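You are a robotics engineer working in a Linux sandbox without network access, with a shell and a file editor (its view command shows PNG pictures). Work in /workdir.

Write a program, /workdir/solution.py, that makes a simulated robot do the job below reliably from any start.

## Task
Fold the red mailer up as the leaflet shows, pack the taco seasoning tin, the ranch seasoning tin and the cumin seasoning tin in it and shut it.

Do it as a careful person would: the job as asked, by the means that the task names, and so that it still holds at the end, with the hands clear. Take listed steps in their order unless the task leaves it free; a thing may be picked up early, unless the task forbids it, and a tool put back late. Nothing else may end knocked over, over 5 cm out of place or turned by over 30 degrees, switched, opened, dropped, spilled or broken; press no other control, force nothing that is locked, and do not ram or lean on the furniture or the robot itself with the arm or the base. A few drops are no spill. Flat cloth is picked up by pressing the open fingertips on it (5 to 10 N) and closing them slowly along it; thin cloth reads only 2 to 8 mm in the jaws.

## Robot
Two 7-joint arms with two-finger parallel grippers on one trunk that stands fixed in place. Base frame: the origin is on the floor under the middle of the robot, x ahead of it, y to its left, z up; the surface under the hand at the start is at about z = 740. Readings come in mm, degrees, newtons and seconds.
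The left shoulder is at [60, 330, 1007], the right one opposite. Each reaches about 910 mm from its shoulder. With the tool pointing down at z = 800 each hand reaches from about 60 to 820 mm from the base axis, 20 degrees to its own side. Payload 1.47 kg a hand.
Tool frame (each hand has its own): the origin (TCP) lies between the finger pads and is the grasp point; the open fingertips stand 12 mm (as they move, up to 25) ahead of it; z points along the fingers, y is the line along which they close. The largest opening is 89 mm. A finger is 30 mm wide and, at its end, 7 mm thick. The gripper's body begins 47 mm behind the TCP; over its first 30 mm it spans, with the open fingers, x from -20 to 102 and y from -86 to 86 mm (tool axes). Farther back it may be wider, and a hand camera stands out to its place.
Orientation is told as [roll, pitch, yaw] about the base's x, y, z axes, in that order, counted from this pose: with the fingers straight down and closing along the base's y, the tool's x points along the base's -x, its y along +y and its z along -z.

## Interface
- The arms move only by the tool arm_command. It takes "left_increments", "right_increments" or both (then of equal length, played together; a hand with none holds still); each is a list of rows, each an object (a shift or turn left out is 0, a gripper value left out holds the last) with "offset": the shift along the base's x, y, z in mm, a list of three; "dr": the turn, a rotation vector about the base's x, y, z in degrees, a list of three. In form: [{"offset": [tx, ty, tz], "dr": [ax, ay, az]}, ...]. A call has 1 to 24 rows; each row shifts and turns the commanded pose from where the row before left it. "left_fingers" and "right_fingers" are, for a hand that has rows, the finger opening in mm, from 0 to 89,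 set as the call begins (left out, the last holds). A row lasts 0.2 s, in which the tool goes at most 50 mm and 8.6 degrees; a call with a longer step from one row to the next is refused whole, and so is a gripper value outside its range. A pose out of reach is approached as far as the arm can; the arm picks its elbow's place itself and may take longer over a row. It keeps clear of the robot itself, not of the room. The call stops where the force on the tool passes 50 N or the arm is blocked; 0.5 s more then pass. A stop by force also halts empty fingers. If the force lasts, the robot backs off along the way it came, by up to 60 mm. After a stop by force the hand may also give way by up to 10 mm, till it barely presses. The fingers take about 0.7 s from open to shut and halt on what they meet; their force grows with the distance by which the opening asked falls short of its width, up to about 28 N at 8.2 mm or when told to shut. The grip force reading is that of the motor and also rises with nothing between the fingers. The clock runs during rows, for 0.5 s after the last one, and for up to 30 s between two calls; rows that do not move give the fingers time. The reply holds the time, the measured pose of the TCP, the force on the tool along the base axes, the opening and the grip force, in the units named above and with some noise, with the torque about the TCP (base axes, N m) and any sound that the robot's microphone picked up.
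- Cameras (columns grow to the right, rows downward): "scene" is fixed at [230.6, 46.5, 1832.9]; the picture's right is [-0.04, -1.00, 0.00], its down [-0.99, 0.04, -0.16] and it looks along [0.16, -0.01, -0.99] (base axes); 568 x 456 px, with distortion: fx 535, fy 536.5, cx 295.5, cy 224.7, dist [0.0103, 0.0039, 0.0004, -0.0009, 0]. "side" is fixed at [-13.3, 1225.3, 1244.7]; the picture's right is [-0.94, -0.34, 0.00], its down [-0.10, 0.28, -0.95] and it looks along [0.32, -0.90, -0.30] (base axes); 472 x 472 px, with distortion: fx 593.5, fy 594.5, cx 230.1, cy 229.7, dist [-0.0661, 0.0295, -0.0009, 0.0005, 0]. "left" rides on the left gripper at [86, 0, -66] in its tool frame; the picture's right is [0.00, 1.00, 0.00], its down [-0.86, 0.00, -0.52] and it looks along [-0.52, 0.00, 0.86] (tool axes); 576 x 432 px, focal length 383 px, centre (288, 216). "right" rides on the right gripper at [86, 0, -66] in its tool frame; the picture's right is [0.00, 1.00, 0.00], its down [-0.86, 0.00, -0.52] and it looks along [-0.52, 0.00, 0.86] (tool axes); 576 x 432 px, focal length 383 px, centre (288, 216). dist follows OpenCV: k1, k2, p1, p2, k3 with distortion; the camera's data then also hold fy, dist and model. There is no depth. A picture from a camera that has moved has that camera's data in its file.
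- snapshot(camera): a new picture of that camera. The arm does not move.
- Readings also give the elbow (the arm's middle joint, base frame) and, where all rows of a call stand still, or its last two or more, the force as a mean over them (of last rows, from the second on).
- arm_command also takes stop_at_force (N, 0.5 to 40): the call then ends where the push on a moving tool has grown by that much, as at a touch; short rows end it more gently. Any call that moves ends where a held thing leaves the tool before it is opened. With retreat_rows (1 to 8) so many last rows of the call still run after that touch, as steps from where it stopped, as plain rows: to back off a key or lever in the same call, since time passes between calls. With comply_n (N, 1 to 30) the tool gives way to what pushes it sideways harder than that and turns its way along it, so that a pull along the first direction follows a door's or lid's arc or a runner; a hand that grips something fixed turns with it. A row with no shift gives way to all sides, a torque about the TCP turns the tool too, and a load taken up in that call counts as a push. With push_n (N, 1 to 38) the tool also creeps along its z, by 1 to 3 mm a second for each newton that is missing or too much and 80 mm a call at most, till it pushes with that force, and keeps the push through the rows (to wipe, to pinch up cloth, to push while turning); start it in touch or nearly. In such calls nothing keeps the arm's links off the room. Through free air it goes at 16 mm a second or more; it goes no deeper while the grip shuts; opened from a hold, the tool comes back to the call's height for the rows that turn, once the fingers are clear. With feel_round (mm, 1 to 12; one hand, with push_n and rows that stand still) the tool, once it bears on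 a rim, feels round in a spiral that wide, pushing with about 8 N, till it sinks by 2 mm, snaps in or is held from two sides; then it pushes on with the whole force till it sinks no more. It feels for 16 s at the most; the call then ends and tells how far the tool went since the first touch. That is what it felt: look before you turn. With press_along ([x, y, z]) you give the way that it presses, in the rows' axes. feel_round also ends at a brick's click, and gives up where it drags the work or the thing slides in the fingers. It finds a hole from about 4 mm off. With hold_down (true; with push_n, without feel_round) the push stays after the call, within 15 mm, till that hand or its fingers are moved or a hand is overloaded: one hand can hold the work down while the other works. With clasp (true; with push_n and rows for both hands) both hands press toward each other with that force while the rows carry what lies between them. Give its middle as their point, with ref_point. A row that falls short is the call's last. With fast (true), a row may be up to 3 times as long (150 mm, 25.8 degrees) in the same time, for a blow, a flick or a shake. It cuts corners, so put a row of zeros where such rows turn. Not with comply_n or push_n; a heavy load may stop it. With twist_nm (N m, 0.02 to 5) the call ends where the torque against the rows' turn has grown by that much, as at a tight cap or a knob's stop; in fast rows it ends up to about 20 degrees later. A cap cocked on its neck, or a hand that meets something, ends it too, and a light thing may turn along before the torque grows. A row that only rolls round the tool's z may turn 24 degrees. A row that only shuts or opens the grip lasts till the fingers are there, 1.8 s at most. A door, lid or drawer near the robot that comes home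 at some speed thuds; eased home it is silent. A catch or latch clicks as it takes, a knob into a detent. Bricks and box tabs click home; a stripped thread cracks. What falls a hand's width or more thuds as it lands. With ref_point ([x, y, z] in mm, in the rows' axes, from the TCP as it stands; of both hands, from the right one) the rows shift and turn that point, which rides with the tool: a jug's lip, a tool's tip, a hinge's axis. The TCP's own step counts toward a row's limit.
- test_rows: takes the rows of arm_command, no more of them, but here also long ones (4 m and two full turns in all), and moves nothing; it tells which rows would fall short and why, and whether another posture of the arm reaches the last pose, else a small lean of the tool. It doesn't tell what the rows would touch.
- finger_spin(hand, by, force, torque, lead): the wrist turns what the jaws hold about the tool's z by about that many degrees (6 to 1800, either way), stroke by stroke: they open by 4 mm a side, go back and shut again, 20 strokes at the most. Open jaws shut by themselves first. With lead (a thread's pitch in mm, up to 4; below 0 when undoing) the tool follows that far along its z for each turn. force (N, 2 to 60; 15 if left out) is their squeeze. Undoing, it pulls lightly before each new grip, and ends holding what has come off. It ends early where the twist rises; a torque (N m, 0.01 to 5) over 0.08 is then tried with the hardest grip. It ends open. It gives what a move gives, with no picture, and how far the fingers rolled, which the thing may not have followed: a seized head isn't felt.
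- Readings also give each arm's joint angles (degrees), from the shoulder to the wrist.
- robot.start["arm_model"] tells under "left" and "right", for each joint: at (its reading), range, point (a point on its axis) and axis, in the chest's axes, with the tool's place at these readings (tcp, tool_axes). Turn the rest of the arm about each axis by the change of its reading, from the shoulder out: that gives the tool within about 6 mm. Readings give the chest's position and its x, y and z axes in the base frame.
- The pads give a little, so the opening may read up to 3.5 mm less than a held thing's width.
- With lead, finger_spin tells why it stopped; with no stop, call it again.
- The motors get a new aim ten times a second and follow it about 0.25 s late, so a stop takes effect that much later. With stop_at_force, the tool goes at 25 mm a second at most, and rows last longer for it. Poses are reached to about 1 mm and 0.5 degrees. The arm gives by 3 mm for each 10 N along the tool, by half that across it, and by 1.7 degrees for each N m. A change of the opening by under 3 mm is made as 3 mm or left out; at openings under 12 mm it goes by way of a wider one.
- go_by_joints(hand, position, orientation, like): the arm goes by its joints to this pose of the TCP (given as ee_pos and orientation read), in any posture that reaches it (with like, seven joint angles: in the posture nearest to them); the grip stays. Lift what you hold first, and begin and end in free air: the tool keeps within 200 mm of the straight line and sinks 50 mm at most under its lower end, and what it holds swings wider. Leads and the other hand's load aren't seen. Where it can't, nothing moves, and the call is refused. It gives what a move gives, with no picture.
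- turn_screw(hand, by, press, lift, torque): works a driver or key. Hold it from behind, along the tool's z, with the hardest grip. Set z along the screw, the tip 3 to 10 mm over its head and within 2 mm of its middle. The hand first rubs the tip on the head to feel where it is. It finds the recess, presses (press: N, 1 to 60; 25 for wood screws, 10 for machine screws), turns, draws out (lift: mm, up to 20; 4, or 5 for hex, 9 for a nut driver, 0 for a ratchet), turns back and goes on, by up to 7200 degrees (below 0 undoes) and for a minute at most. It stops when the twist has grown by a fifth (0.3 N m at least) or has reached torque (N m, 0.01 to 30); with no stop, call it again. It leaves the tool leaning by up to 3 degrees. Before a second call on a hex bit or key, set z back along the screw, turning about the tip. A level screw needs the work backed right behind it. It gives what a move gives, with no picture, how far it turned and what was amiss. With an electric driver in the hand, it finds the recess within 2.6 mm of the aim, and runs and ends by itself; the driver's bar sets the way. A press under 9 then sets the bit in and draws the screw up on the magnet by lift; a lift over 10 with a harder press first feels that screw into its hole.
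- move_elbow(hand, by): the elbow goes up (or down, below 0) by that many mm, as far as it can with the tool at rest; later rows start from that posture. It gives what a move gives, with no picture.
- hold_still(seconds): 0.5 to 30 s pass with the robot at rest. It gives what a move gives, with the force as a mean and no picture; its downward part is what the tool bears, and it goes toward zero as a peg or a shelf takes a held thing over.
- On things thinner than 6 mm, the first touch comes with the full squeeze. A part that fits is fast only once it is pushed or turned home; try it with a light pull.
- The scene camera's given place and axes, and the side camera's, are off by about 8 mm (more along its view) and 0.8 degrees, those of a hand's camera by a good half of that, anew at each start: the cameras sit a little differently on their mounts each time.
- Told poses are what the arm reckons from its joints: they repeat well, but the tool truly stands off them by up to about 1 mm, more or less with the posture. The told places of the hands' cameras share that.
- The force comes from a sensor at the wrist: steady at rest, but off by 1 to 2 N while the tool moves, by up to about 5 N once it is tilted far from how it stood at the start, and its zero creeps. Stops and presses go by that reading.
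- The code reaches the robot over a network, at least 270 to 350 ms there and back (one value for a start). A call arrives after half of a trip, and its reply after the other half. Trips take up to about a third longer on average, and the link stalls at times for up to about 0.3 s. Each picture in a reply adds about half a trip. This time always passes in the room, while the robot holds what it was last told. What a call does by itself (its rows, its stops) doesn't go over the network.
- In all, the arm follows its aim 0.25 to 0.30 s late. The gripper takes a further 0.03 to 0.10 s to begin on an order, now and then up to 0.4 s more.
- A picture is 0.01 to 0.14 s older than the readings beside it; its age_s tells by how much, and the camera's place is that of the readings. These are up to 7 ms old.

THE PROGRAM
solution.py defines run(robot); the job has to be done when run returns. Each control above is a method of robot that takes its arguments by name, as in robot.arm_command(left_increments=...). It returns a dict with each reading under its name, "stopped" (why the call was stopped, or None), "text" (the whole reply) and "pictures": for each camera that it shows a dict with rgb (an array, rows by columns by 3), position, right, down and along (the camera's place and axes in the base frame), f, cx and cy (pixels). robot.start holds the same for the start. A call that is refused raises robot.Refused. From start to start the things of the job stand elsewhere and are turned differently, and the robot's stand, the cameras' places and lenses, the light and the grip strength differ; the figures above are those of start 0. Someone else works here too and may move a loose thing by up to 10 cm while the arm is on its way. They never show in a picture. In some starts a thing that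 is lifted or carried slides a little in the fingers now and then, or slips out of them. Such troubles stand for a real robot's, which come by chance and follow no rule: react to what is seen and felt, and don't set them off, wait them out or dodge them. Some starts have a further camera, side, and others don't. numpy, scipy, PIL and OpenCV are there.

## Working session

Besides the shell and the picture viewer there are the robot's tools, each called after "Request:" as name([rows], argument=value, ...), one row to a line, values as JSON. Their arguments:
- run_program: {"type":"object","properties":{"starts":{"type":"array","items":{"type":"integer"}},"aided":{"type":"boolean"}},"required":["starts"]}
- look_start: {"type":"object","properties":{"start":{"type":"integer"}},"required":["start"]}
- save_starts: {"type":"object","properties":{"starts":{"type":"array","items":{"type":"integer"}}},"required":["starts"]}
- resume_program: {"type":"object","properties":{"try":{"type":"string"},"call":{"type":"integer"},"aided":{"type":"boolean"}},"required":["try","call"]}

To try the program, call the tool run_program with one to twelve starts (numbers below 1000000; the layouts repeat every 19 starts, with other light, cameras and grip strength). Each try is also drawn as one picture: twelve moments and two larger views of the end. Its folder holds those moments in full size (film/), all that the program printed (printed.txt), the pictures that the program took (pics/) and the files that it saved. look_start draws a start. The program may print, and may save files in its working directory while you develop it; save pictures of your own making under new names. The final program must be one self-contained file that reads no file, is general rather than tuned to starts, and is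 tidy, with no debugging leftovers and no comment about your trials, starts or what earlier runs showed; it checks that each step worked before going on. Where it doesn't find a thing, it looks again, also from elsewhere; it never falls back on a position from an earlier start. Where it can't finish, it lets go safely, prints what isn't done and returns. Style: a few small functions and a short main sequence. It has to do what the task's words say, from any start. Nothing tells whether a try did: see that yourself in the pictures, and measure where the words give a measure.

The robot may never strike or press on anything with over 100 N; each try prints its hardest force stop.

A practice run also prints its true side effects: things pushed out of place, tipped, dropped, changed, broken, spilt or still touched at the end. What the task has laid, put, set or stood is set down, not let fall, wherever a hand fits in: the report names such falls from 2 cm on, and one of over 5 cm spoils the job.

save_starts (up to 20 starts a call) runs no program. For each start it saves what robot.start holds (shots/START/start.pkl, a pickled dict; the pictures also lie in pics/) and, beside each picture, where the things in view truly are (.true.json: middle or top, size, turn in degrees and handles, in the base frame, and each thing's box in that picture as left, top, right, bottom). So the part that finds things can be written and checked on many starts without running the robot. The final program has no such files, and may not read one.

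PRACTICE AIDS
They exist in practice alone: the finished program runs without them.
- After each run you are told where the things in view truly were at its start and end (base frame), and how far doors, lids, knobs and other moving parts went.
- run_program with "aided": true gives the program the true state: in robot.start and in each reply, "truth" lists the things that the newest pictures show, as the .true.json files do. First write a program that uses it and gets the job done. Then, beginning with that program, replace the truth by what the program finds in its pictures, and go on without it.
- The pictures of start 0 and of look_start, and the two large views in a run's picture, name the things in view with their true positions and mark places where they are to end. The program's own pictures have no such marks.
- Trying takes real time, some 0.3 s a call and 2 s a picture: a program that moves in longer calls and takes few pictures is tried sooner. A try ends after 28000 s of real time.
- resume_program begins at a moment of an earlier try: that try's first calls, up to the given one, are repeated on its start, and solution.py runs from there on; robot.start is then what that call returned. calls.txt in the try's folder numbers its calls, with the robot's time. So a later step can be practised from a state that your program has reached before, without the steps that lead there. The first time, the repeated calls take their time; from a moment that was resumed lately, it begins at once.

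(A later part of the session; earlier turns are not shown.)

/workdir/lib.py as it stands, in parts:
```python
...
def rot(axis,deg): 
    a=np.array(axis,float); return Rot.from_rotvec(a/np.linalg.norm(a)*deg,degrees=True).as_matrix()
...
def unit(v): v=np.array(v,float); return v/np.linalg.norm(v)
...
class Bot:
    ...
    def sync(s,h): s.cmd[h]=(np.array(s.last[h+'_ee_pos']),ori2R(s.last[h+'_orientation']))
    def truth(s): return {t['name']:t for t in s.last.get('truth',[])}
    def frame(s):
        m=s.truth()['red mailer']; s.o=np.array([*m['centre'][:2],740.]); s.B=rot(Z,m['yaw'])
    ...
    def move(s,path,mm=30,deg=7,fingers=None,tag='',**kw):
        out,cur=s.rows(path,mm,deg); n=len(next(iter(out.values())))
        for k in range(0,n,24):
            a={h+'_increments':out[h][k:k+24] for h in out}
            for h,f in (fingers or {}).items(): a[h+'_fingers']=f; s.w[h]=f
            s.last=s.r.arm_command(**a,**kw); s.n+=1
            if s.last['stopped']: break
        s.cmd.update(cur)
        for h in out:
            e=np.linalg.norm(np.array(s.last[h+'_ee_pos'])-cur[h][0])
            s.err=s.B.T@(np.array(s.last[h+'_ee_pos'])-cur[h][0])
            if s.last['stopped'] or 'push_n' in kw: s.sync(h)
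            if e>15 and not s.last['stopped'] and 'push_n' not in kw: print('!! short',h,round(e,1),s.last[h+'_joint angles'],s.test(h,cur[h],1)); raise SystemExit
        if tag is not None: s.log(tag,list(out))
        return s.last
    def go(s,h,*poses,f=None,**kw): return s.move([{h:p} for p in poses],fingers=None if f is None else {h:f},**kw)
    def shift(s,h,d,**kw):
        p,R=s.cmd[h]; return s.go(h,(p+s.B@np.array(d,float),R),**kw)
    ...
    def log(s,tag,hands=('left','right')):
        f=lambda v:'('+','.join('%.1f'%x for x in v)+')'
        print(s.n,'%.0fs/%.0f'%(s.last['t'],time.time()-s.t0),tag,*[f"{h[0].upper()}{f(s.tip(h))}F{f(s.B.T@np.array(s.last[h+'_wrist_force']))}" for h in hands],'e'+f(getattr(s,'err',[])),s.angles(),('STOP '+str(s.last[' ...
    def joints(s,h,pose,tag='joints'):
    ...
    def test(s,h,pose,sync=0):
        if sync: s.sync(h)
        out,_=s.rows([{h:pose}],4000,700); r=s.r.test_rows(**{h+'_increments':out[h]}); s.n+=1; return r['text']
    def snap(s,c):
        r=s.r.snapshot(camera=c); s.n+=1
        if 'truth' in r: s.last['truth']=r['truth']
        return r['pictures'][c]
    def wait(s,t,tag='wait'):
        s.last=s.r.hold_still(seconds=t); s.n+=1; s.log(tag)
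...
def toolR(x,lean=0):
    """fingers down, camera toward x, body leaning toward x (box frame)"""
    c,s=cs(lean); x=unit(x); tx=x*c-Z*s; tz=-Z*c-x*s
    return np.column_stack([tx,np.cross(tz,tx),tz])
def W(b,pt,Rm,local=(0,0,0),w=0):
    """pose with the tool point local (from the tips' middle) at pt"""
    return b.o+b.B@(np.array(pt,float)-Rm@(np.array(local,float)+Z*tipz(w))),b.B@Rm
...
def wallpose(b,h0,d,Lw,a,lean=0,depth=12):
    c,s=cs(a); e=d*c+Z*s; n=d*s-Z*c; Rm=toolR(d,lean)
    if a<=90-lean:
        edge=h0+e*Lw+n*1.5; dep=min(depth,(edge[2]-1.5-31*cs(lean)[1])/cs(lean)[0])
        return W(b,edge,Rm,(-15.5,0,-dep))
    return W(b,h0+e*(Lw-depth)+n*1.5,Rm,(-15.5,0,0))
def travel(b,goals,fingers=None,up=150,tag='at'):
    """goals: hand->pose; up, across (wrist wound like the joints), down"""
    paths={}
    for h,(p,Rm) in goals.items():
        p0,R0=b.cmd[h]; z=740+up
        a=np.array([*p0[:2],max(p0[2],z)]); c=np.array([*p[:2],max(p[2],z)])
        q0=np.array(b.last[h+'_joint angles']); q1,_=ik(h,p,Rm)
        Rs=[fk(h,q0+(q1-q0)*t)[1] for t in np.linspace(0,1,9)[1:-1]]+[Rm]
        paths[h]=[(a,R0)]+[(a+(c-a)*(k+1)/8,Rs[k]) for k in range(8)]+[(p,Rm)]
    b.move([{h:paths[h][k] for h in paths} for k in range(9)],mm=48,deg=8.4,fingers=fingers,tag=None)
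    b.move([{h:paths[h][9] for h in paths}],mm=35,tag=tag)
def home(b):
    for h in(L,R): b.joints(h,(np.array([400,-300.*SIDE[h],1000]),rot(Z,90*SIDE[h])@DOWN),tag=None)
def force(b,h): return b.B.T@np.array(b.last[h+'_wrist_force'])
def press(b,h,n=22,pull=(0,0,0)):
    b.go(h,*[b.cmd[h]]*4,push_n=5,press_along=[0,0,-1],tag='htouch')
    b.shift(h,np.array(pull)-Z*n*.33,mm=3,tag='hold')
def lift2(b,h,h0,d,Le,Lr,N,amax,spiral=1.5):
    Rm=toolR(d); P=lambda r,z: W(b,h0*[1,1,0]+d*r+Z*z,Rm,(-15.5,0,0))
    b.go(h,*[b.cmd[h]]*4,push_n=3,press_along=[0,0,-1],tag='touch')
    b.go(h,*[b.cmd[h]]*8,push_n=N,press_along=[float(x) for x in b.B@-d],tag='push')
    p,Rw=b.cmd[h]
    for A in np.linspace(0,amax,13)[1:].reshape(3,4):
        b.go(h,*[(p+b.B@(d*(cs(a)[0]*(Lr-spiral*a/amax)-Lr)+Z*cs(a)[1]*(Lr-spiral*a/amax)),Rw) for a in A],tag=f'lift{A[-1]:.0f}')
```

View /workdir/runs/016_start2/film.png

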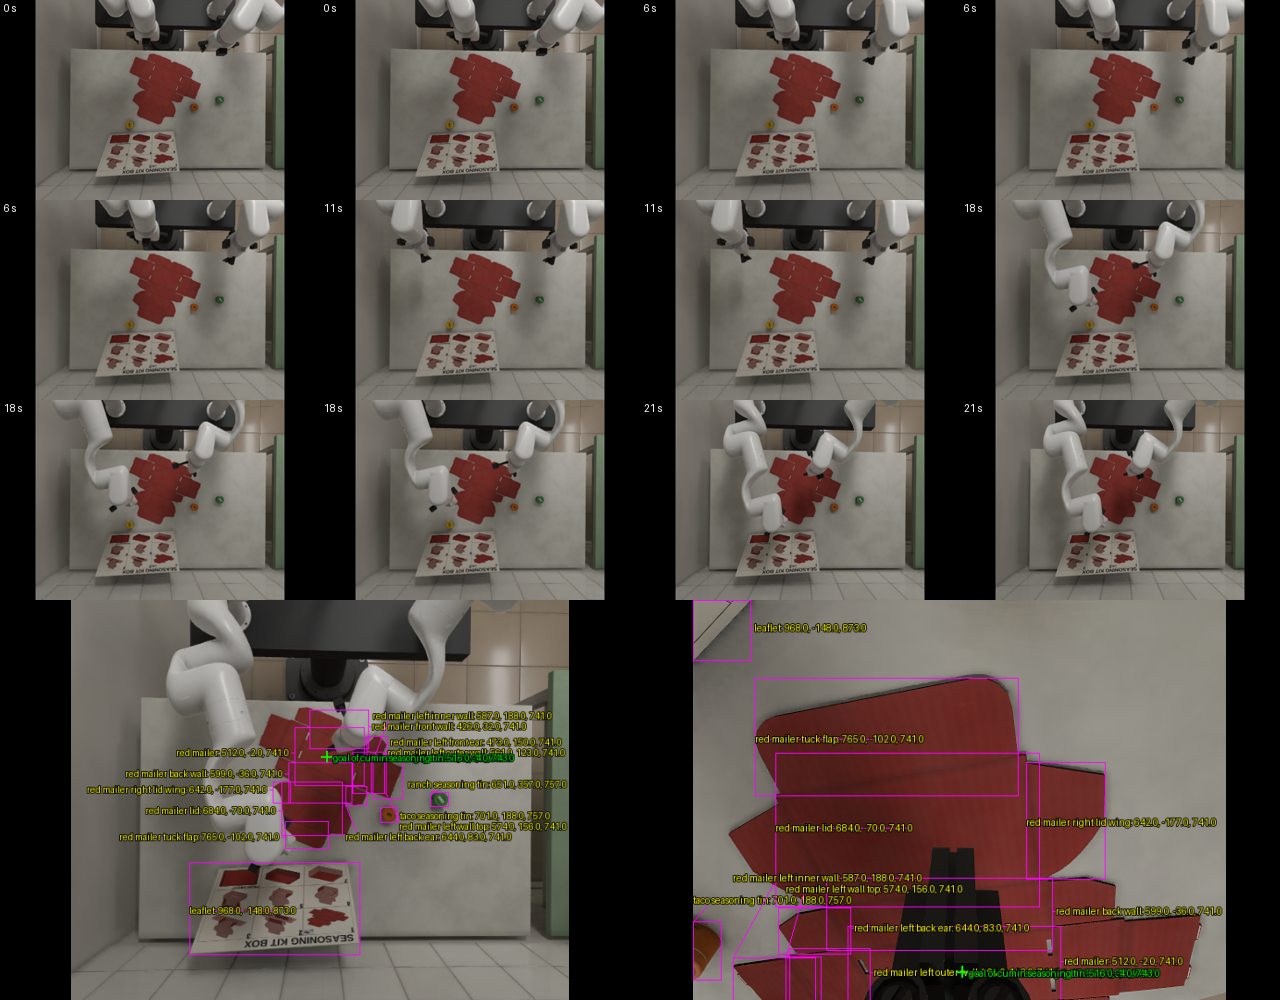

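```bash
cd /workdir
python3 - <<'EOF'
s=open('/workdir/lib.py').read()
s=s.replace("            if s.last['stopped']: break\n","""            x=[l for l in s.last['text'].split('\\n') if l and not l.startswith(('t:','left_','right_','chest','truth'))]
            if x: print('   TEXT',' | '.join(x)[:300])
            if s.last['stopped']: break
""")
s=s.replace("""            if e>15 and not s.last['stopped'] and 'push_n' not in kw: print('!! short',h,round(e,1),s.last[h+'_joint angles'],s.test(h,cur[h],1)); raise SystemExit""",
"""            if e>18 and not s.last['stopped'] and 'push_n' not in kw: print('!! short',h,s.err.round(),s.last[h+'_joint angles']); s.sync(h)""")
s=s.replace("    b.move([{h:paths[h][9] for h in paths}],mm=35,tag=tag)","    b.move([{h:paths[h][k] for h in paths} for k in(8,9,9)],mm=35,tag=tag)")
s=s.replace("b.shift(h,np.array(pull)-Z*n*.33,mm=3,tag='hold')","b.go(h,*[b.cmd[h]]*7,push_n=n*.6,press_along=[0,0,-1],tag=None); b.shift(h,np.array(pull)-Z*n*.2,mm=3,tag='hold')")
s=s.replace("b.go(h,*[b.cmd[h]]*4,push_n=5,press_along=[0,0,-1],tag='htouch')\n    ","")
s=s.replace("b.go(h,*[b.cmd[h]]*4,push_n=3,press_along=[0,0,-1],tag='touch')\n    b.go(h,*[b.cmd[h]]*8","b.go(h,*[b.cmd[h]]*6,push_n=5,press_along=[0,0,-1],tag='touch')\n    b.go(h,*[b.cmd[h]]*8")
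open('/workdir/lib.py','w').write(s)
EOF
cat > e.py <<'EOF'
def run(robot):
    b=Bot(robot); b.frame(); home(b)
    kind={448:'front',512:'back',481:'front2',385:'probe'}[int(b.o[0])]
    if kind[:5]=='front':
        h0=np.array([-62,-61.5,1.5]); d=-Y
        if kind=='front': g=W(b,h0+d*68+Z*1,toolR(d),(-15.5,0,0)); w=0
        else: w=60; g=W(b,h0+d*68+Z*2,rot(X,4)@toolR(X),(0,30*np.sign(toolR(X)[:,1]@d),0),w)
        travel(b,{L:W(b,(-62,20,6),toolR(Y,8),w=40),R:g},{L:40,R:w})
        press(b,L,30,d*5)
        lift2(b,R,h0,d,63,63,14,42,0)
        b.shift(R,(0,-30,0),tag='off')
        if b.truth()['red mailer front wall']['now']<8: return
        h0=np.array([78,-61.5,1.5])
        b.go(R,W(b,h0+d*68+Z*50,toolR(d),(-15.5,0,0)),W(b,h0+d*68+Z*2,toolR(d),(-15.5,0,0)),f=0,tag='down')
        def sweep(a0,a1): 
            P=lambda a: wallpose(b,h0,d,63,a,0)
            b.go(R,*[P(a) for a in np.linspace(a0,a1,2+int(abs(a1-a0)/15))],P(a1),P(a1),mm=20,tag=f'a{a1}')
        if kind=='front':
            sweep(12,90); sweep(90,30); sweep(30,120); sweep(120,55)
            sweep(55,135); sweep(135,55); sweep(55,150); sweep(150,65);  sweep(65,160); b.snap('scene'); sweep(160,70); b.wait(3); sweep(70,172); sweep(172,70); b.snap('scene')
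        else:
            for k in range(3): sweep(12 if k==0 else 40,100); sweep(100,35)
            sweep(40,100); b.wait(10); sweep(100,35); sweep(35,165); sweep(165,70)
    if kind=='back':
        h0=np.array([0,61.5,1.5]); d=Y
        travel(b,{L:W(b,(0,0,6),toolR(-Y),w=40),R:W(b,h0+d*248.5+Z,toolR(-d),(15.5,0,0))},{L:40,R:0})
        press(b,L,22,d*3)
        lift2(b,R,h0,d,242.5,242.5,7,27,1.5)
        b.snap('scene')
        b.shift(R,(0,40,0),tag='off'); b.snap('scene'); b.log('x')
EOF
cat lib.py e.py > solution.py && python3 -c "import solution"
```

```text
(no output)
```

Request:
run_program(starts=[11,2,4], aided=true)

```text
start 11: the program ran to its end; ended at 74 s after 29 calls; force stops 0; side effects: kit box is still touched; picture: runs/017_start11/film.png
truly, at the start (base frame, mm): red mailer middle [448.0, 17.0, 741.0], turned -97.0 degrees; taco seasoning tin middle [744.0, 251.0, 757.0], turned -36.0 degrees; red mailer inside top [452.0, 16.0, 743.0], turned -97.0 degrees; ranch seasoning tin middle [614.0, 229.0, 757.0], turned -119.0 degrees; cumin seasoning tin middle [521.0, -308.0, 757.0], turned 75.0 degrees; red mailer right wall top middle [427.0, -152.0, 741.0], turned to 0.0 degrees (shut 90.0, open 0.0); red mailer right inner wall middle [423.0, -186.0, 741.0], turned to 0.0 degrees (shut 90.0, open 0.0); red mailer right outer wall middle [431.0, -117.0, 741.0], turned to 0.0 degrees (shut 90.0, open 0.0); red mailer right back ear middle [523.0, -121.0, 741.0], turned to 0.0 degrees (shut 90.0, open 0.0); red mailer right front ear middle [341.0, -99.0, 741.0], turned to -0.0 degrees (shut 90.0, open 0.0); red mailer right lid wing middle [618.0, -120.0, 741.0], turned to 0.0 degrees (shut 90.0, open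 0.0); red mailer back wall middle [540.0, 6.0, 741.0], turned to -0.0 degrees (shut 90.0, open 0.0); red mailer front wall middle [355.0, 28.0, 741.0], turned to 0.0 degrees (shut 90.0, open 0.0); red mailer lid middle [631.0, -5.0, 741.0], turned to -0.0 degrees (shut 90.0, open 0.0); red mailer left outer wall middle [464.0, 151.0, 741.0], turned to 0.0 degrees (shut 90.0, open 0.0); red mailer left back ear middle [554.0, 132.0, 741.0], turned to 0.0 degrees (shut 90.0, open 0.0)
truly, at the end (base frame, mm): red mailer middle [466.0, 7.0, 741.0], turned -89.0 degrees; taco seasoning tin middle [744.0, 251.0, 757.0], turned -36.0 degrees; red mailer inside top [470.0, 7.0, 743.0], turned -89.0 degrees; ranch seasoning tin middle [614.0, 229.0, 757.0], turned -119.0 degrees; cumin seasoning tin middle [521.0, -308.0, 757.0], turned 75.0 degrees; red mailer left outer wall middle [462.0, 142.0, 742.0], turned to 0.1 degrees (shut 90.0, open 0.0); red mailer front wall middle [378.0, 5.0, 759.0], turned to 34.2 degrees (shut 90.0, open 0.0); red mailer right front ear middle [382.0, -123.0, 758.0], turned to -0.0 degrees (shut 90.0, open 0.0); red mailer left back ear middle [554.0, 136.0, 742.0], turned to 0.0 degrees (shut 90.0, open 0.0); red mailer back wall middle [559.0, 9.0, 741.0], turned to 0.0 degrees (shut 90.0, open 0.0); red mailer left wall top middle [462.0, 176.0, 742.0], turned to -0.0 degrees (shut 90.0, open 0.0); red mailer left front ear middle [376.0, 132.0, 758.0], turned to 0.0 degrees (shut 90.0, open 0.0); red mailer left inner wall middle [461.0, 211.0, 742.0], turned to -0.0 degrees (shut 90.0, open 0.0); red mailer right outer wall middle [469.0, -128.0, 742.0], turned to 0.0 degrees (shut 90.0, open 0.0); red mailer left lid wing middle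 [648.0, 126.0, 742.0], turned to 0.0 degrees (shut 90.0, open 0.0); red mailer lid middle [650.0, 11.0, 742.0], turned to -0.0 degrees (shut 90.0, open 0.0)
truly, parts that move: red mailer right wall top turns from 90 (shut) to 0 (open) degrees: 0 at the start, 0 to 0 on the way, -0 at the end; red mailer right inner wall turns from 90 (shut) to 0 (open) degrees: 0 at the start, 0 to 0 on the way, -0 at the end; red mailer right outer wall turns from 90 (shut) to 0 (open) degrees: 0 at the start, 0 to 0 on the way, 0 at the end; red mailer right back ear turns from 90 (shut) to 0 (open) degrees: 0 at the start, 0 to 0 on the way, 0 at the end; red mailer right front ear turns from 90 (shut) to 0 (open) degrees: -0 at the start, -0 to -0 on the way, -0 at the end; red mailer right lid wing turns from 90 (shut) to 0 (open) degrees: 0 at the start, 0 to 0 on the way, 0 at the end; red mailer back wall turns from 90 (shut) to 0 (open) degrees: -0 at the start, -0 to -0 on the way, 0 at the end; red mailer front wall turns from 90 (shut) to 0 (open) degrees: 0 at the start, 0 to 69.1 on the way, 34.2 at the end
61.4,-120.9,39.9)F(2.7,-12.7,4.2) e(2.0,-0.2,-3.4) F=38 box[2 6 1]/-97/t0 
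   TEXT right joints allow a turn about the tool's z of: [330.0, -100.0]
13 34s/95 off R(-62.4,-142.4,40.4)F(-0.4,-0.0,0.0) e(1.1,8.0,-2.9) F=13 box[2 6 1]/-97/t0 
   TEXT right joints allow a turn about the tool's z of: [340.0, -60.0]
14 36s/102 down R(79.3,-136.4,1.0)F(-0.7,0.9,0.9) e(1.4,8.5,-2.5) F=13 box[2 6 1]/-97/t0 
   TEXT right joints allow a turn about the tool's z of: [310.0, -40.0]
15 40s/114 a90 R(79.0,-71.6,50.0)F(0.4,-4.1,2.4) e(1.1,6.8,-2.5) F=69 box[ 8 19  1]/-89/t0 
   TEXT right joints allow a turn about the tool's z of: [300.0, -50.0]
16 42s/123 a30 R(78.8,-124.0,17.0)F(0.1,0.4,-0.3) e(0.9,8.1,-2.7) F=34 box[ 8 19  1]/-89/t0 
   TEXT right joints allow a turn about the tool's z of: [350.0, -40.0]
17 45s/133 a120 R(79.4,-44.6,42.9)F(-0.0,0.1,0.0) e(1.5,8.1,-3.5) F=34 box[ 8 19  1]/-89/t0 
   TEXT right joints allow a turn about the tool's z of: [300.0, -50.0]
18 47s/140 a55 R(79.0,-106.7,37.6)F(0.0,-0.1,0.0) e(1.1,7.5,-2.6) F=34 box[ 8 19  1]/-89/t0 
   TEXT right joints allow a turn about the tool's z of: [350.0, -40.0]
19 50s/147 a135 R(78.8,-34.1,35.4)F(-0.0,0.2,0.1) e(1.0,7.8,-3.2) F=34 box[ 8 19  1]/-89/t0 
   TEXT right joints allow a turn about the tool's z of: [300.0, -50.0]
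20 53s/157 a55 R(79.0,-106.4,38.0)F(-0.1,0.5,0.2) e(1.2,7.8,-2.2) F=34 box[ 8 19  1]/-89/t0 
   TEXT right joints allow a turn about the tool's z of: [350.0, -40.0]
21 56s/166 a150 R(78.7,-25.1,25.1)F(0.2,0.2,0.1) e(0.9,8.3,-3.2) F=34 box[ 8 19  1]/-89/t0 
   TEXT right joints allow a turn about the tool's z of: [300.0, -50.0]
22 58s/176 a65 R(78.7,-96.8,43.3)F(0.2,0.2,0.0) e(0.9,8.0,-2.7) F=34 box[ 8 19  1]/-89/t0 
   TEXT right joints allow a turn about the tool's z of: [350.0, -80.0]
23 61s/186 a160 R(79.7,-21.1,17.8)F(0.4,0.5,-0.2) e(1.9,8.4,-2.6) F=34 box[ 8 19  1]/-89/t0 
   TEXT right joints allow a turn about the tool's z of: [300.0, -40.0]
25 64s/200 a70 R(78.9,-91.2,45.8)F(0.3,0.1,-0.2) e(1.0,8.6,-2.4) F=34 box[ 8 19  1]/-89/t0 
26 68s/212 wait L(-60.8,27.2,5.1)F(-1.7,4.4,21.2) R(78.8,-91.4,45.9)F(0.3,0.2,-0.1) e(1.0,8.6,-2.4) F=34 box[ 8 19  1]/-89/t0 
   TEXT right joints allow a turn about the tool's z of: [350.0, -80.0]
27 71s/223 a172 R(78.6,-18.6,7.4)F(0.2,0.1,0.2) e(0.8,8.0,-2.7) F=34 box[ 8 19  1]/-89/t0 
   TEXT right joints allow a turn about the tool's z of: [300.0, -40.0]
28 74s/233 a70 R(78.9,-91.5,45.2)F(-0.1,0.5,0.0) e(1.1,8.3,-3.0) F=34 box[ 8 19  1]/-89/t0

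start 2: the program ran to its end; ended at 38 s after 15 calls; force stops 0; side effects: none; picture: runs/017_start2/film.png
truly, at the start (base frame, mm): red mailer middle [512.0, -2.0, 741.0], turned -111.0 degrees; taco seasoning tin middle [701.0, 188.0, 757.0], turned -115.0 degrees; red mailer inside top [516.0, -4.0, 743.0], turned -111.0 degrees; ranch seasoning tin middle [651.0, 357.0, 757.0], turned 38.0 degrees; cumin seasoning tin middle [817.0, -230.0, 757.0], turned -176.0 degrees; red mailer right front ear middle [380.0, -87.0, 741.0], turned to -0.0 degrees (shut 90.0, open 0.0); red mailer right outer wall middle [462.0, -128.0, 741.0], turned to 0.0 degrees (shut 90.0, open 0.0); red mailer right wall top middle [450.0, -160.0, 741.0], turned to 0.0 degrees (shut 90.0, open 0.0); red mailer right inner wall middle [437.0, -192.0, 741.0], turned to 0.0 degrees (shut 90.0, open 0.0); red mailer left front ear middle [473.0, 150.0, 741.0], turned to -0.0 degrees (shut 90.0, open 0.0); red mailer front wall middle [426.0, 32.0, 741.0], turned to 0.0 degrees (shut 90.0, open 0.0); red mailer right back ear middle [551.0, -154.0, 741.0], turned to 0.0 degrees (shut 90.0, open 0.0); red mailer left wall top middle [574.0, 156.0, 741.0], turned to 0.0 degrees (shut 90.0, open 0.0); red mailer left outer wall middle [561.0, 123.0, 741.0], turned to 0.0 degrees (shut 90.0, open 0.0); red mailer left inner wall middle [587.0, 188.0, 741.0], turned to 0.0 degrees (shut 90.0, open 0.0); red mailer back wall middle [599.0, -36.0, 741.0], turned to -0.0 degrees (shut 90.0, open 0.0)
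truly, at the end (base frame, mm): red mailer middle [512.0, -2.0, 741.0], turned -111.0 degrees; taco seasoning tin middle [701.0, 188.0, 757.0], turned -115.0 degrees; red mailer inside top [516.0, -4.0, 743.0], turned -111.0 degrees; ranch seasoning tin middle [651.0, 357.0, 757.0], turned 38.0 degrees; cumin seasoning tin middle [817.0, -230.0, 757.0], turned -176.0 degrees; red mailer front wall middle [426.0, 32.0, 741.0], turned to 0.0 degrees (shut 90.0, open 0.0); red mailer left outer wall middle [561.0, 123.0, 741.0], turned to 0.0 degrees (shut 90.0, open 0.0); red mailer left front ear middle [473.0, 150.0, 741.0], turned to -0.0 degrees (shut 90.0, open 0.0); red mailer back wall middle [599.0, -36.0, 741.0], turned to -0.0 degrees (shut 90.0, open 0.0); red mailer left wall top middle [574.0, 156.0, 741.0], turned to 0.0 degrees (shut 90.0, open 0.0); red mailer left back ear middle [644.0, 83.0, 741.0], turned to 0.0 degrees (shut 90.0, open 0.0); red mailer right outer wall middle [462.0, -128.0, 741.0], turned to 0.0 degrees (shut 90.0, open 0.0); red mailer right front ear middle [380.0, -87.0, 741.0], turned to -0.0 degrees (shut 90.0, open 0.0); red mailer left inner wall middle [587.0, 188.0, 741.0], turned to 0.0 degrees (shut 90.0, open 0.0); red mailer right back ear middle [551.0, -154.0, 741.0], turned to 0.0 degrees (shut 90.0, open 0.0); red mailer right wall top middle [450.0, -160.0, 741.0], turned to 0.0 degrees (shut 90.0, open 0.0)
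truly, parts that move: red mailer right front ear turns from 90 (shut) to 0 (open) degrees: -0 at the start, -0 to -0 on the way, -0 at the end; red mailer right outer wall turns from 90 (shut) to 0 (open) degrees: 0 at the start, 0 to 0 on the way, 0 at the end; red mailer right wall top turns from 90 (shut) to 0 (open) degrees: 0 at the start, 0 to 0 on the way, 0 at the end; red mailer right inner wall turns from 90 (shut) to 0 (open) degrees: 0 at the start, 0 to 0 on the way, 0 at the end; red mailer left front ear turns from 90 (shut) to 0 (open) degrees: -0 at the start, -0 to -0 on the way, -0 at the end; red mailer front wall turns from 90 (shut) to 0 (open) degrees: 0 at the start, 0 to 0 on the way, 0 at the end; red mailer right back ear turns from 90 (shut) to 0 (open) degrees: 0 at the start, 0 to 0 on the way, 0 at the end; red mailer left wall top turns from 90 (shut) to 0 (open) degrees: 0 at the start, 0 to 0 on the way, 0 at the end
: [230.0, -140.0]
   TEXT right hand out of reach, approached as far as the arm can: row 11 (row 11: the arm is stretched; short by 3.0 mm and 1.0 degrees) | left joints allow a turn about the tool's z of: [50.0, -340.0] | right joints allow a turn about the tool's z of: [280.0, -70.0]
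!! short left [-38. -33.  18.] [29.6, 12.9, 3.9, 110.9, -1.2, 56.2, -123.2]
!! short right [ 51. -50.  14.] [12.4, 68.4, 11.3, 20.8, -9.7, 89.7, -103.8]
   TEXT right hand out of reach, approached as far as the arm can: row 1 (row 1: the arm is stretched; short by 10.0 mm and 5.0 degrees) | left joints allow a turn about the tool's z of: [50.0, -310.0] | right joints allow a turn about the tool's z of: [280.0, -70.0]
!! short left [-32. -28. 138.] [29.3, 13.9, 4.8, 109.9, -1.6, 56.2, -128.4]
!! short right [ 50. -50. 139.] [12.5, 68.0, 11.2, 21.7, -9.8, 89.4, -104.3]
5 22s/39 at L(-32.4,-28.1,144.1)F(-0.2,0.2,0.1) R(49.9,275.4,141.5)F(-0.4,0.4,-0.1) e(50.4,-50.4,139.0) box[0 0 1]/-111/t0 
   TEXT left joints allow a turn about the tool's z of: [50.0, -340.0]
   TEXT left joints allow a turn about the tool's z of: [50.0, -340.0]
7 26s/46 hold L(-32.7,-24.7,99.8)F(0.2,0.1,-0.2) e(-0.4,0.1,-0.6) box[0 0 1]/-111/t0 
   TEXT right joints allow a turn about the tool's z of: [280.0, -70.0]
8 28s/49 touch R(49.9,275.6,125.2)F(-0.1,0.1,0.1) e(0.0,0.2,-16.3) box[0 0 1]/-111/t0 
   TEXT right joints allow a turn about the tool's z of: [280.0, -70.0]
9 30s/53 push R(49.0,256.3,124.5)F(-0.2,0.5,-0.2) e(-0.8,-19.3,-0.7) box[0 0 1]/-111/t0 
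   TEXT right joints allow a turn about the tool's z of: [280.0, -70.0]
10 32s/56 lift9 R(49.6,252.3,162.4)F(-0.6,0.2,-0.7) e(0.6,-0.5,0.0) box[0 0 1]/-111/t0 
   TEXT right joints allow a turn about the tool's z of: [280.0, -70.0]
11 34s/58 lift18 R(49.3,242.3,198.6)F(-0.4,0.3,-0.6) e(0.3,-1.2,-0.5) box[0 0 1]/-111/t0 
   TEXT right joints allow a turn about the tool's z of: [280.0, -70.0]
12 35s/61 lift27 R(50.0,228.0,234.1)F(-0.1,0.1,0.0) e(1.0,-0.5,0.2) box[0 0 1]/-111/t0 
   TEXT right hand out of reach, approached as far as the arm can: row 1 (row 1: the arm is stretched; short by 7.0 mm and 0.0 degrees) | right joints allow a turn about the tool's z of: [280.0, -70.0]
!! short right [  3. -27.   1.] [13.8, 56.6, 9.4, 26.7, -7.4, 95.6, -102.7]
14 37s/66 off R(51.7,241.5,234.9)F(-0.4,0.7,1.2) e(2.7,-27.1,1.0) box[0 0 1]/-111/t0 
15 37s/68 x L(-32.3,-24.7,100.2)F(0.1,-0.2,-0.3) R(51.7,241.5,234.9)F(-0.4,0.7,1.2) e(2.7,-27.1,1.0) box[0 0 1]/-111/t0

start 4: the program ran to its end; ended at 35 s after 12 calls; force stops 0; side effects: kit box is still touched; picture: runs/017_start4/film.png
truly, at the start (base frame, mm): red mailer middle [481.0, -57.0, 741.0], turned -66.0 degrees; taco seasoning tin middle [615.0, 215.0, 757.0], turned 71.0 degrees; red mailer inside top [484.0, -55.0, 743.0], turned -66.0 degrees; ranch seasoning tin middle [585.0, 406.0, 757.0], turned -56.0 degrees; cumin seasoning tin middle [695.0, -182.0, 757.0], turned 99.0 degrees; red mailer front wall middle [396.0, -95.0, 741.0], turned to 0.0 degrees (shut 90.0, open 0.0); red mailer right front ear middle [449.0, -211.0, 741.0], turned to -0.0 degrees (shut 90.0, open 0.0); red mailer right outer wall middle [536.0, -180.0, 741.0], turned to 0.0 degrees (shut 90.0, open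 0.0); red mailer right wall top middle [550.0, -212.0, 741.0], turned to 0.0 degrees (shut 90.0, open 0.0); red mailer back wall middle [566.0, -19.0, 741.0], turned to -0.0 degrees (shut 90.0, open 0.0); red mailer right inner wall middle [564.0, -243.0, 741.0], turned to 0.0 degrees (shut 90.0, open 0.0); red mailer right back ear middle [617.0, -136.0, 741.0], turned to 0.0 degrees (shut 90.0, open 0.0); red mailer left front ear middle [345.0, 22.0, 741.0], turned to -0.0 degrees (shut 90.0, open 0.0); red mailer left outer wall middle [426.0, 66.0, 741.0], turned to 0.0 degrees (shut 90.0, open 0.0); red mailer left wall top middle [411.0, 98.0, 741.0], turned to 0.0 degrees (shut 90.0, open 0.0); red mailer left back ear middle [512.0, 97.0, 741.0], turned to 0.0 degrees (shut 90.0, open 0.0)
truly, at the end (base frame, mm): red mailer middle [483.0, -57.0, 741.0], turned -66.0 degrees; taco seasoning tin middle [615.0, 215.0, 757.0], turned 71.0 degrees; red mailer inside top [486.0, -56.0, 743.0], turned -66.0 degrees; ranch seasoning tin middle [585.0, 406.0, 757.0], turned -56.0 degrees; cumin seasoning tin middle [695.0, -182.0, 757.0], turned 99.0 degrees; red mailer left outer wall middle [428.0, 66.0, 742.0], turned to 0.0 degrees (shut 90.0, open 0.0); red mailer front wall middle [398.0, -95.0, 742.0], turned to 1.0 degrees (shut 90.0, open 0.0); red mailer left front ear middle [347.0, 22.0, 742.0], turned to 0.0 degrees (shut 90.0, open 0.0); red mailer back wall middle [568.0, -19.0, 741.0], turned to 0.0 degrees (shut 90.0, open 0.0); red mailer left back ear middle [515.0, 97.0, 742.0], turned to 0.0 degrees (shut 90.0, open 0.0); red mailer left wall top middle [413.0, 98.0, 742.0], turned to -0.0 degrees (shut 90.0, open 0.0); red mailer left inner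 wall middle [399.0, 129.0, 742.0], turned to -0.0 degrees (shut 90.0, open 0.0); red mailer left lid wing middle [605.0, 124.0, 742.0], turned to 0.0 degrees (shut 90.0, open 0.0); red mailer lid middle [651.0, 18.0, 742.0], turned to 0.0 degrees (shut 90.0, open 0.0); red mailer right outer wall middle [538.0, -180.0, 742.0], turned to 0.0 degrees (shut 90.0, open 0.0); red mailer right front ear middle [451.0, -211.0, 742.0], turned to -0.0 degrees (shut 90.0, open 0.0)
truly, parts that move: red mailer front wall turns from 90 (shut) to 0 (open) degrees: 0 at the start, 0 to 1 on the way, 1 at the end; red mailer right front ear turns from 90 (shut) to 0 (open) degrees: -0 at the start, -0 to -0 on the way, -0 at the end; red mailer right outer wall turns from 90 (shut) to 0 (open) degrees: 0 at the start, 0 to 0 on the way, 0 at the end; red mailer right wall top turns from 90 (shut) to 0 (open) degrees: 0 at the start, 0 to 0 on the way, 0 at the end; red mailer back wall turns from 90 (shut) to 0 (open) degrees: -0 at the start, -0 to -0 on the way, 0 at the end; red mailer right inner wall turns from 90 (shut) to 0 (open) degrees: 0 at the start, 0 to 0 on the way, 0 at the end; red mailer right back ear turns from 90 (shut) to 0 (open) degrees: 0 at the start, 0 to 0 on the way, 0 at the end; red mailer left front ear turns from 90 (shut) to 0 (open) degrees: -0 at the start, -0 to -0 on the way, 0 at the end
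   TEXT left joints allow a turn about the tool's z of: [270.0, -120.0] | right joints allow a turn about the tool's z of: [70.0, -280.0]
   TEXT left joints allow a turn about the tool's z of: [270.0, -150.0] | right joints allow a turn about the tool's z of: [60.0, -330.0]
4 18s/31 at L(-61.6,20.4,7.0)F(-0.0,-0.8,3.7) R(-62.1,-100.8,5.2)F(-0.1,-0.1,0.3) e(-0.1,-1.2,-0.3) box[0 0 1]/-66/t0 
   TEXT left joints allow a turn about the tool's z of: [270.0, -150.0]
   TEXT left joints allow a turn about the tool's z of: [270.0, -150.0]
6 22s/43 hold L(-59.4,21.4,6.1)F(-6.6,0.1,26.7) e(0.3,4.7,5.6) box[0 0 1]/-66/t0 
   TEXT right joints allow a turn about the tool's z of: [60.0, -330.0]
7 24s/49 touch R(-61.9,-100.0,3.8)F(1.2,-1.1,5.7) e(0.1,-0.3,-1.9) box[0 0 1]/-66/t0 
   TEXT right joints allow a turn about the tool's z of: [110.0, -330.0]
8 27s/57 push R(-62.6,-92.7,3.2)F(1.4,-15.4,12.1) e(-0.7,7.8,-1.0) box[0 1 1]/-66/t0 
   TEXT right joints allow a turn about the tool's z of: [60.0, -330.0] | stopped in row 3 (right hand): the held thing left the tool; the commanded pose is now the measured one
9 29s/63 lift14 R(-62.1,-91.9,8.0)F(0.2,0.5,0.0) e(0.5,-1.1,-9.8) F=1 box[1 2 1]/-66/t0 STOP stopped in row 3 (right hand): the held thing left the tool;
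   TEXT right joints allow a turn about the tool's z of: [60.0, -330.0]
10 31s/70 lift28 R(-62.1,-86.1,30.3)F(0.6,-0.7,-2.6) e(0.6,-0.6,-1.8) F=1 box[1 2 1]/-66/t0 
   TEXT right joints allow a turn about the tool's z of: [60.0, -330.0]
11 33s/75 lift42 R(-61.2,-81.4,37.8)F(1.5,-4.2,-11.0) e(1.4,-4.3,-6.7) F=1 box[1 2 1]/-66/t0 
   TEXT right joints allow a turn about the tool's z of: [60.0, -330.0]
12 34s/79 off R(-61.9,-106.7,43.6)F(0.1,0.2,0.3) e(0.7,-0.2,-1.2) F=1 box[1 2 1]/-66/t0
```

```bash
cd /workdir
python3 - <<'EOF'
s=open('/workdir/lib.py').read()
s=s.replace("if l and not l.startswith(","if l and 'joints allow' not in l and not l.startswith(")
s=s.replace(",'e'+f(getattr(s,'err',[]))","")
s=s[:s.index("def lift2(")]
s+='''def leave(b,h,*steps,tag='off',**kw):
    p,Rm=b.cmd[h]; P=[(p+b.B@np.array(x,float),Rm) for x in np.cumsum(steps,0)]
    b.go(h,*P,P[-1],tag=tag,**kw); b.sync(h)
def edgepose(b,c,n,flip=1): return W(b,np.array(c,float)-unit(n)*6+Z*1.5,toolR(-unit(n)*flip),(-15.5*flip,0,0))
def lift3(b,h,c,n,hinge,d,N,amax,Nend=None,parts=3):
    """c edge point, n push direction, hinge point, d outward"""
    n=unit(n); c=np.array(c,float); ax=np.cross(d,Z)
    b.go(h,*[b.cmd[h]]*6,push_n=min(5,N*.6),press_along=[0,0,-1],tag='touch')
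    b.go(h,*[b.cmd[h]]*(8 if N>6 else 14),push_n=N,press_along=[float(x) for x in b.B@n],tag='push')
    p,Rw=b.cmd[h]; z0=force(b,h)[2]/2
    at=lambda a: rot(ax,a)@(c-hinge+n*np.interp(a,[10,amax],[N,Nend or N])/1.8)+Z*z0*min(1,a/4)
    for A in (amax*np.linspace(0,1,13)[1:]**1.4).reshape(parts,-1):
        b.go(h,*[(p+b.B@(at(a)-at(0)),Rw) for a in A],tag=f'lift{A[-1]:.0f}')
def ang(b,n): return b.truth().get('red mailer '+n,{}).get('now')
def see(b): b.snap('scene'); b.log('see',[])
'''
open('/workdir/lib.py','w').write(s)
EOF
cat > e.py <<'EOF'
def phaseA(b,N):
    c=(110,237,0); n=(-.33,-.94,0)
    travel(b,{L:W(b,(25,10,6),toolR(-X),w=40),R:edgepose(b,c,n)},{L:40,R:0})
    press(b,L,30,(0,-3,0))
    lift3(b,R,c,n,np.array([0,61.5,0]),Y,N,45,parts=4)
    leave(b,R,(15,45,0),(0,0,20)); see(b); b.frame()
    c=(30,-124.5,0)
    travel(b,{R:W(b,(260,0,100),toolR(X))},up=160,tag=None)
    travel(b,{R:edgepose(b,c,Y)},up=100)
    lift3(b,R,c,Y,np.array([0,-61.5,0]),-Y,14,62,8)
    leave(b,R,(0,-35,3),(0,0,30)); see(b)
def sweeper(b,h,h0,d,Lw,depth=12,step=15,mm=22):
    def sweep(a0,a1):
        P=lambda a: wallpose(b,np.array(h0),d,Lw,a,0,depth)
        b.go(h,*[P(a) for a in np.linspace(a0,a1,2+int(abs(a1-a0)/step))],P(a1),P(a1),mm=mm,tag=f'a{a1}')
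    return sweep
def run(robot):
    b=Bot(robot); b.frame(); home(b); x=int(b.o[0])
    phaseA(b,4.5 if x==448 else 6)
    if ang(b,'front wall')<15: return
    leave(b,L,(0,0,25),tag=None); b.frame()
    travel(b,{L:W(b,(-50,30,6),toolR(-X,10),w=20),R:wallpose(b,np.array([70,-61.5,1.5]),-Y,63,10)},{L:20},up=70)
    press(b,L,28)
    sweep=sweeper(b,R,(70,-61.5,1.5),-Y,63)
    if x==448:
        sweep(10,90); sweep(90,30); sweep(30,120); sweep(120,55)
        sweep(55,135); sweep(135,55); sweep(55,150); sweep(150,65);  sweep(65,160); b.snap('scene'); sweep(160,70); b.wait(3); sweep(70,172); sweep(172,70); b.snap('scene')
    else:
        for k in range(3): sweep(10 if k==0 else 40,100); sweep(100,35)
        sweep(40,100); b.wait(10); sweep(100,35); sweep(35,165); sweep(165,70)
EOF
cat lib.py e.py > solution.py && python3 -c "import solution"
```

```text
(no output)
```

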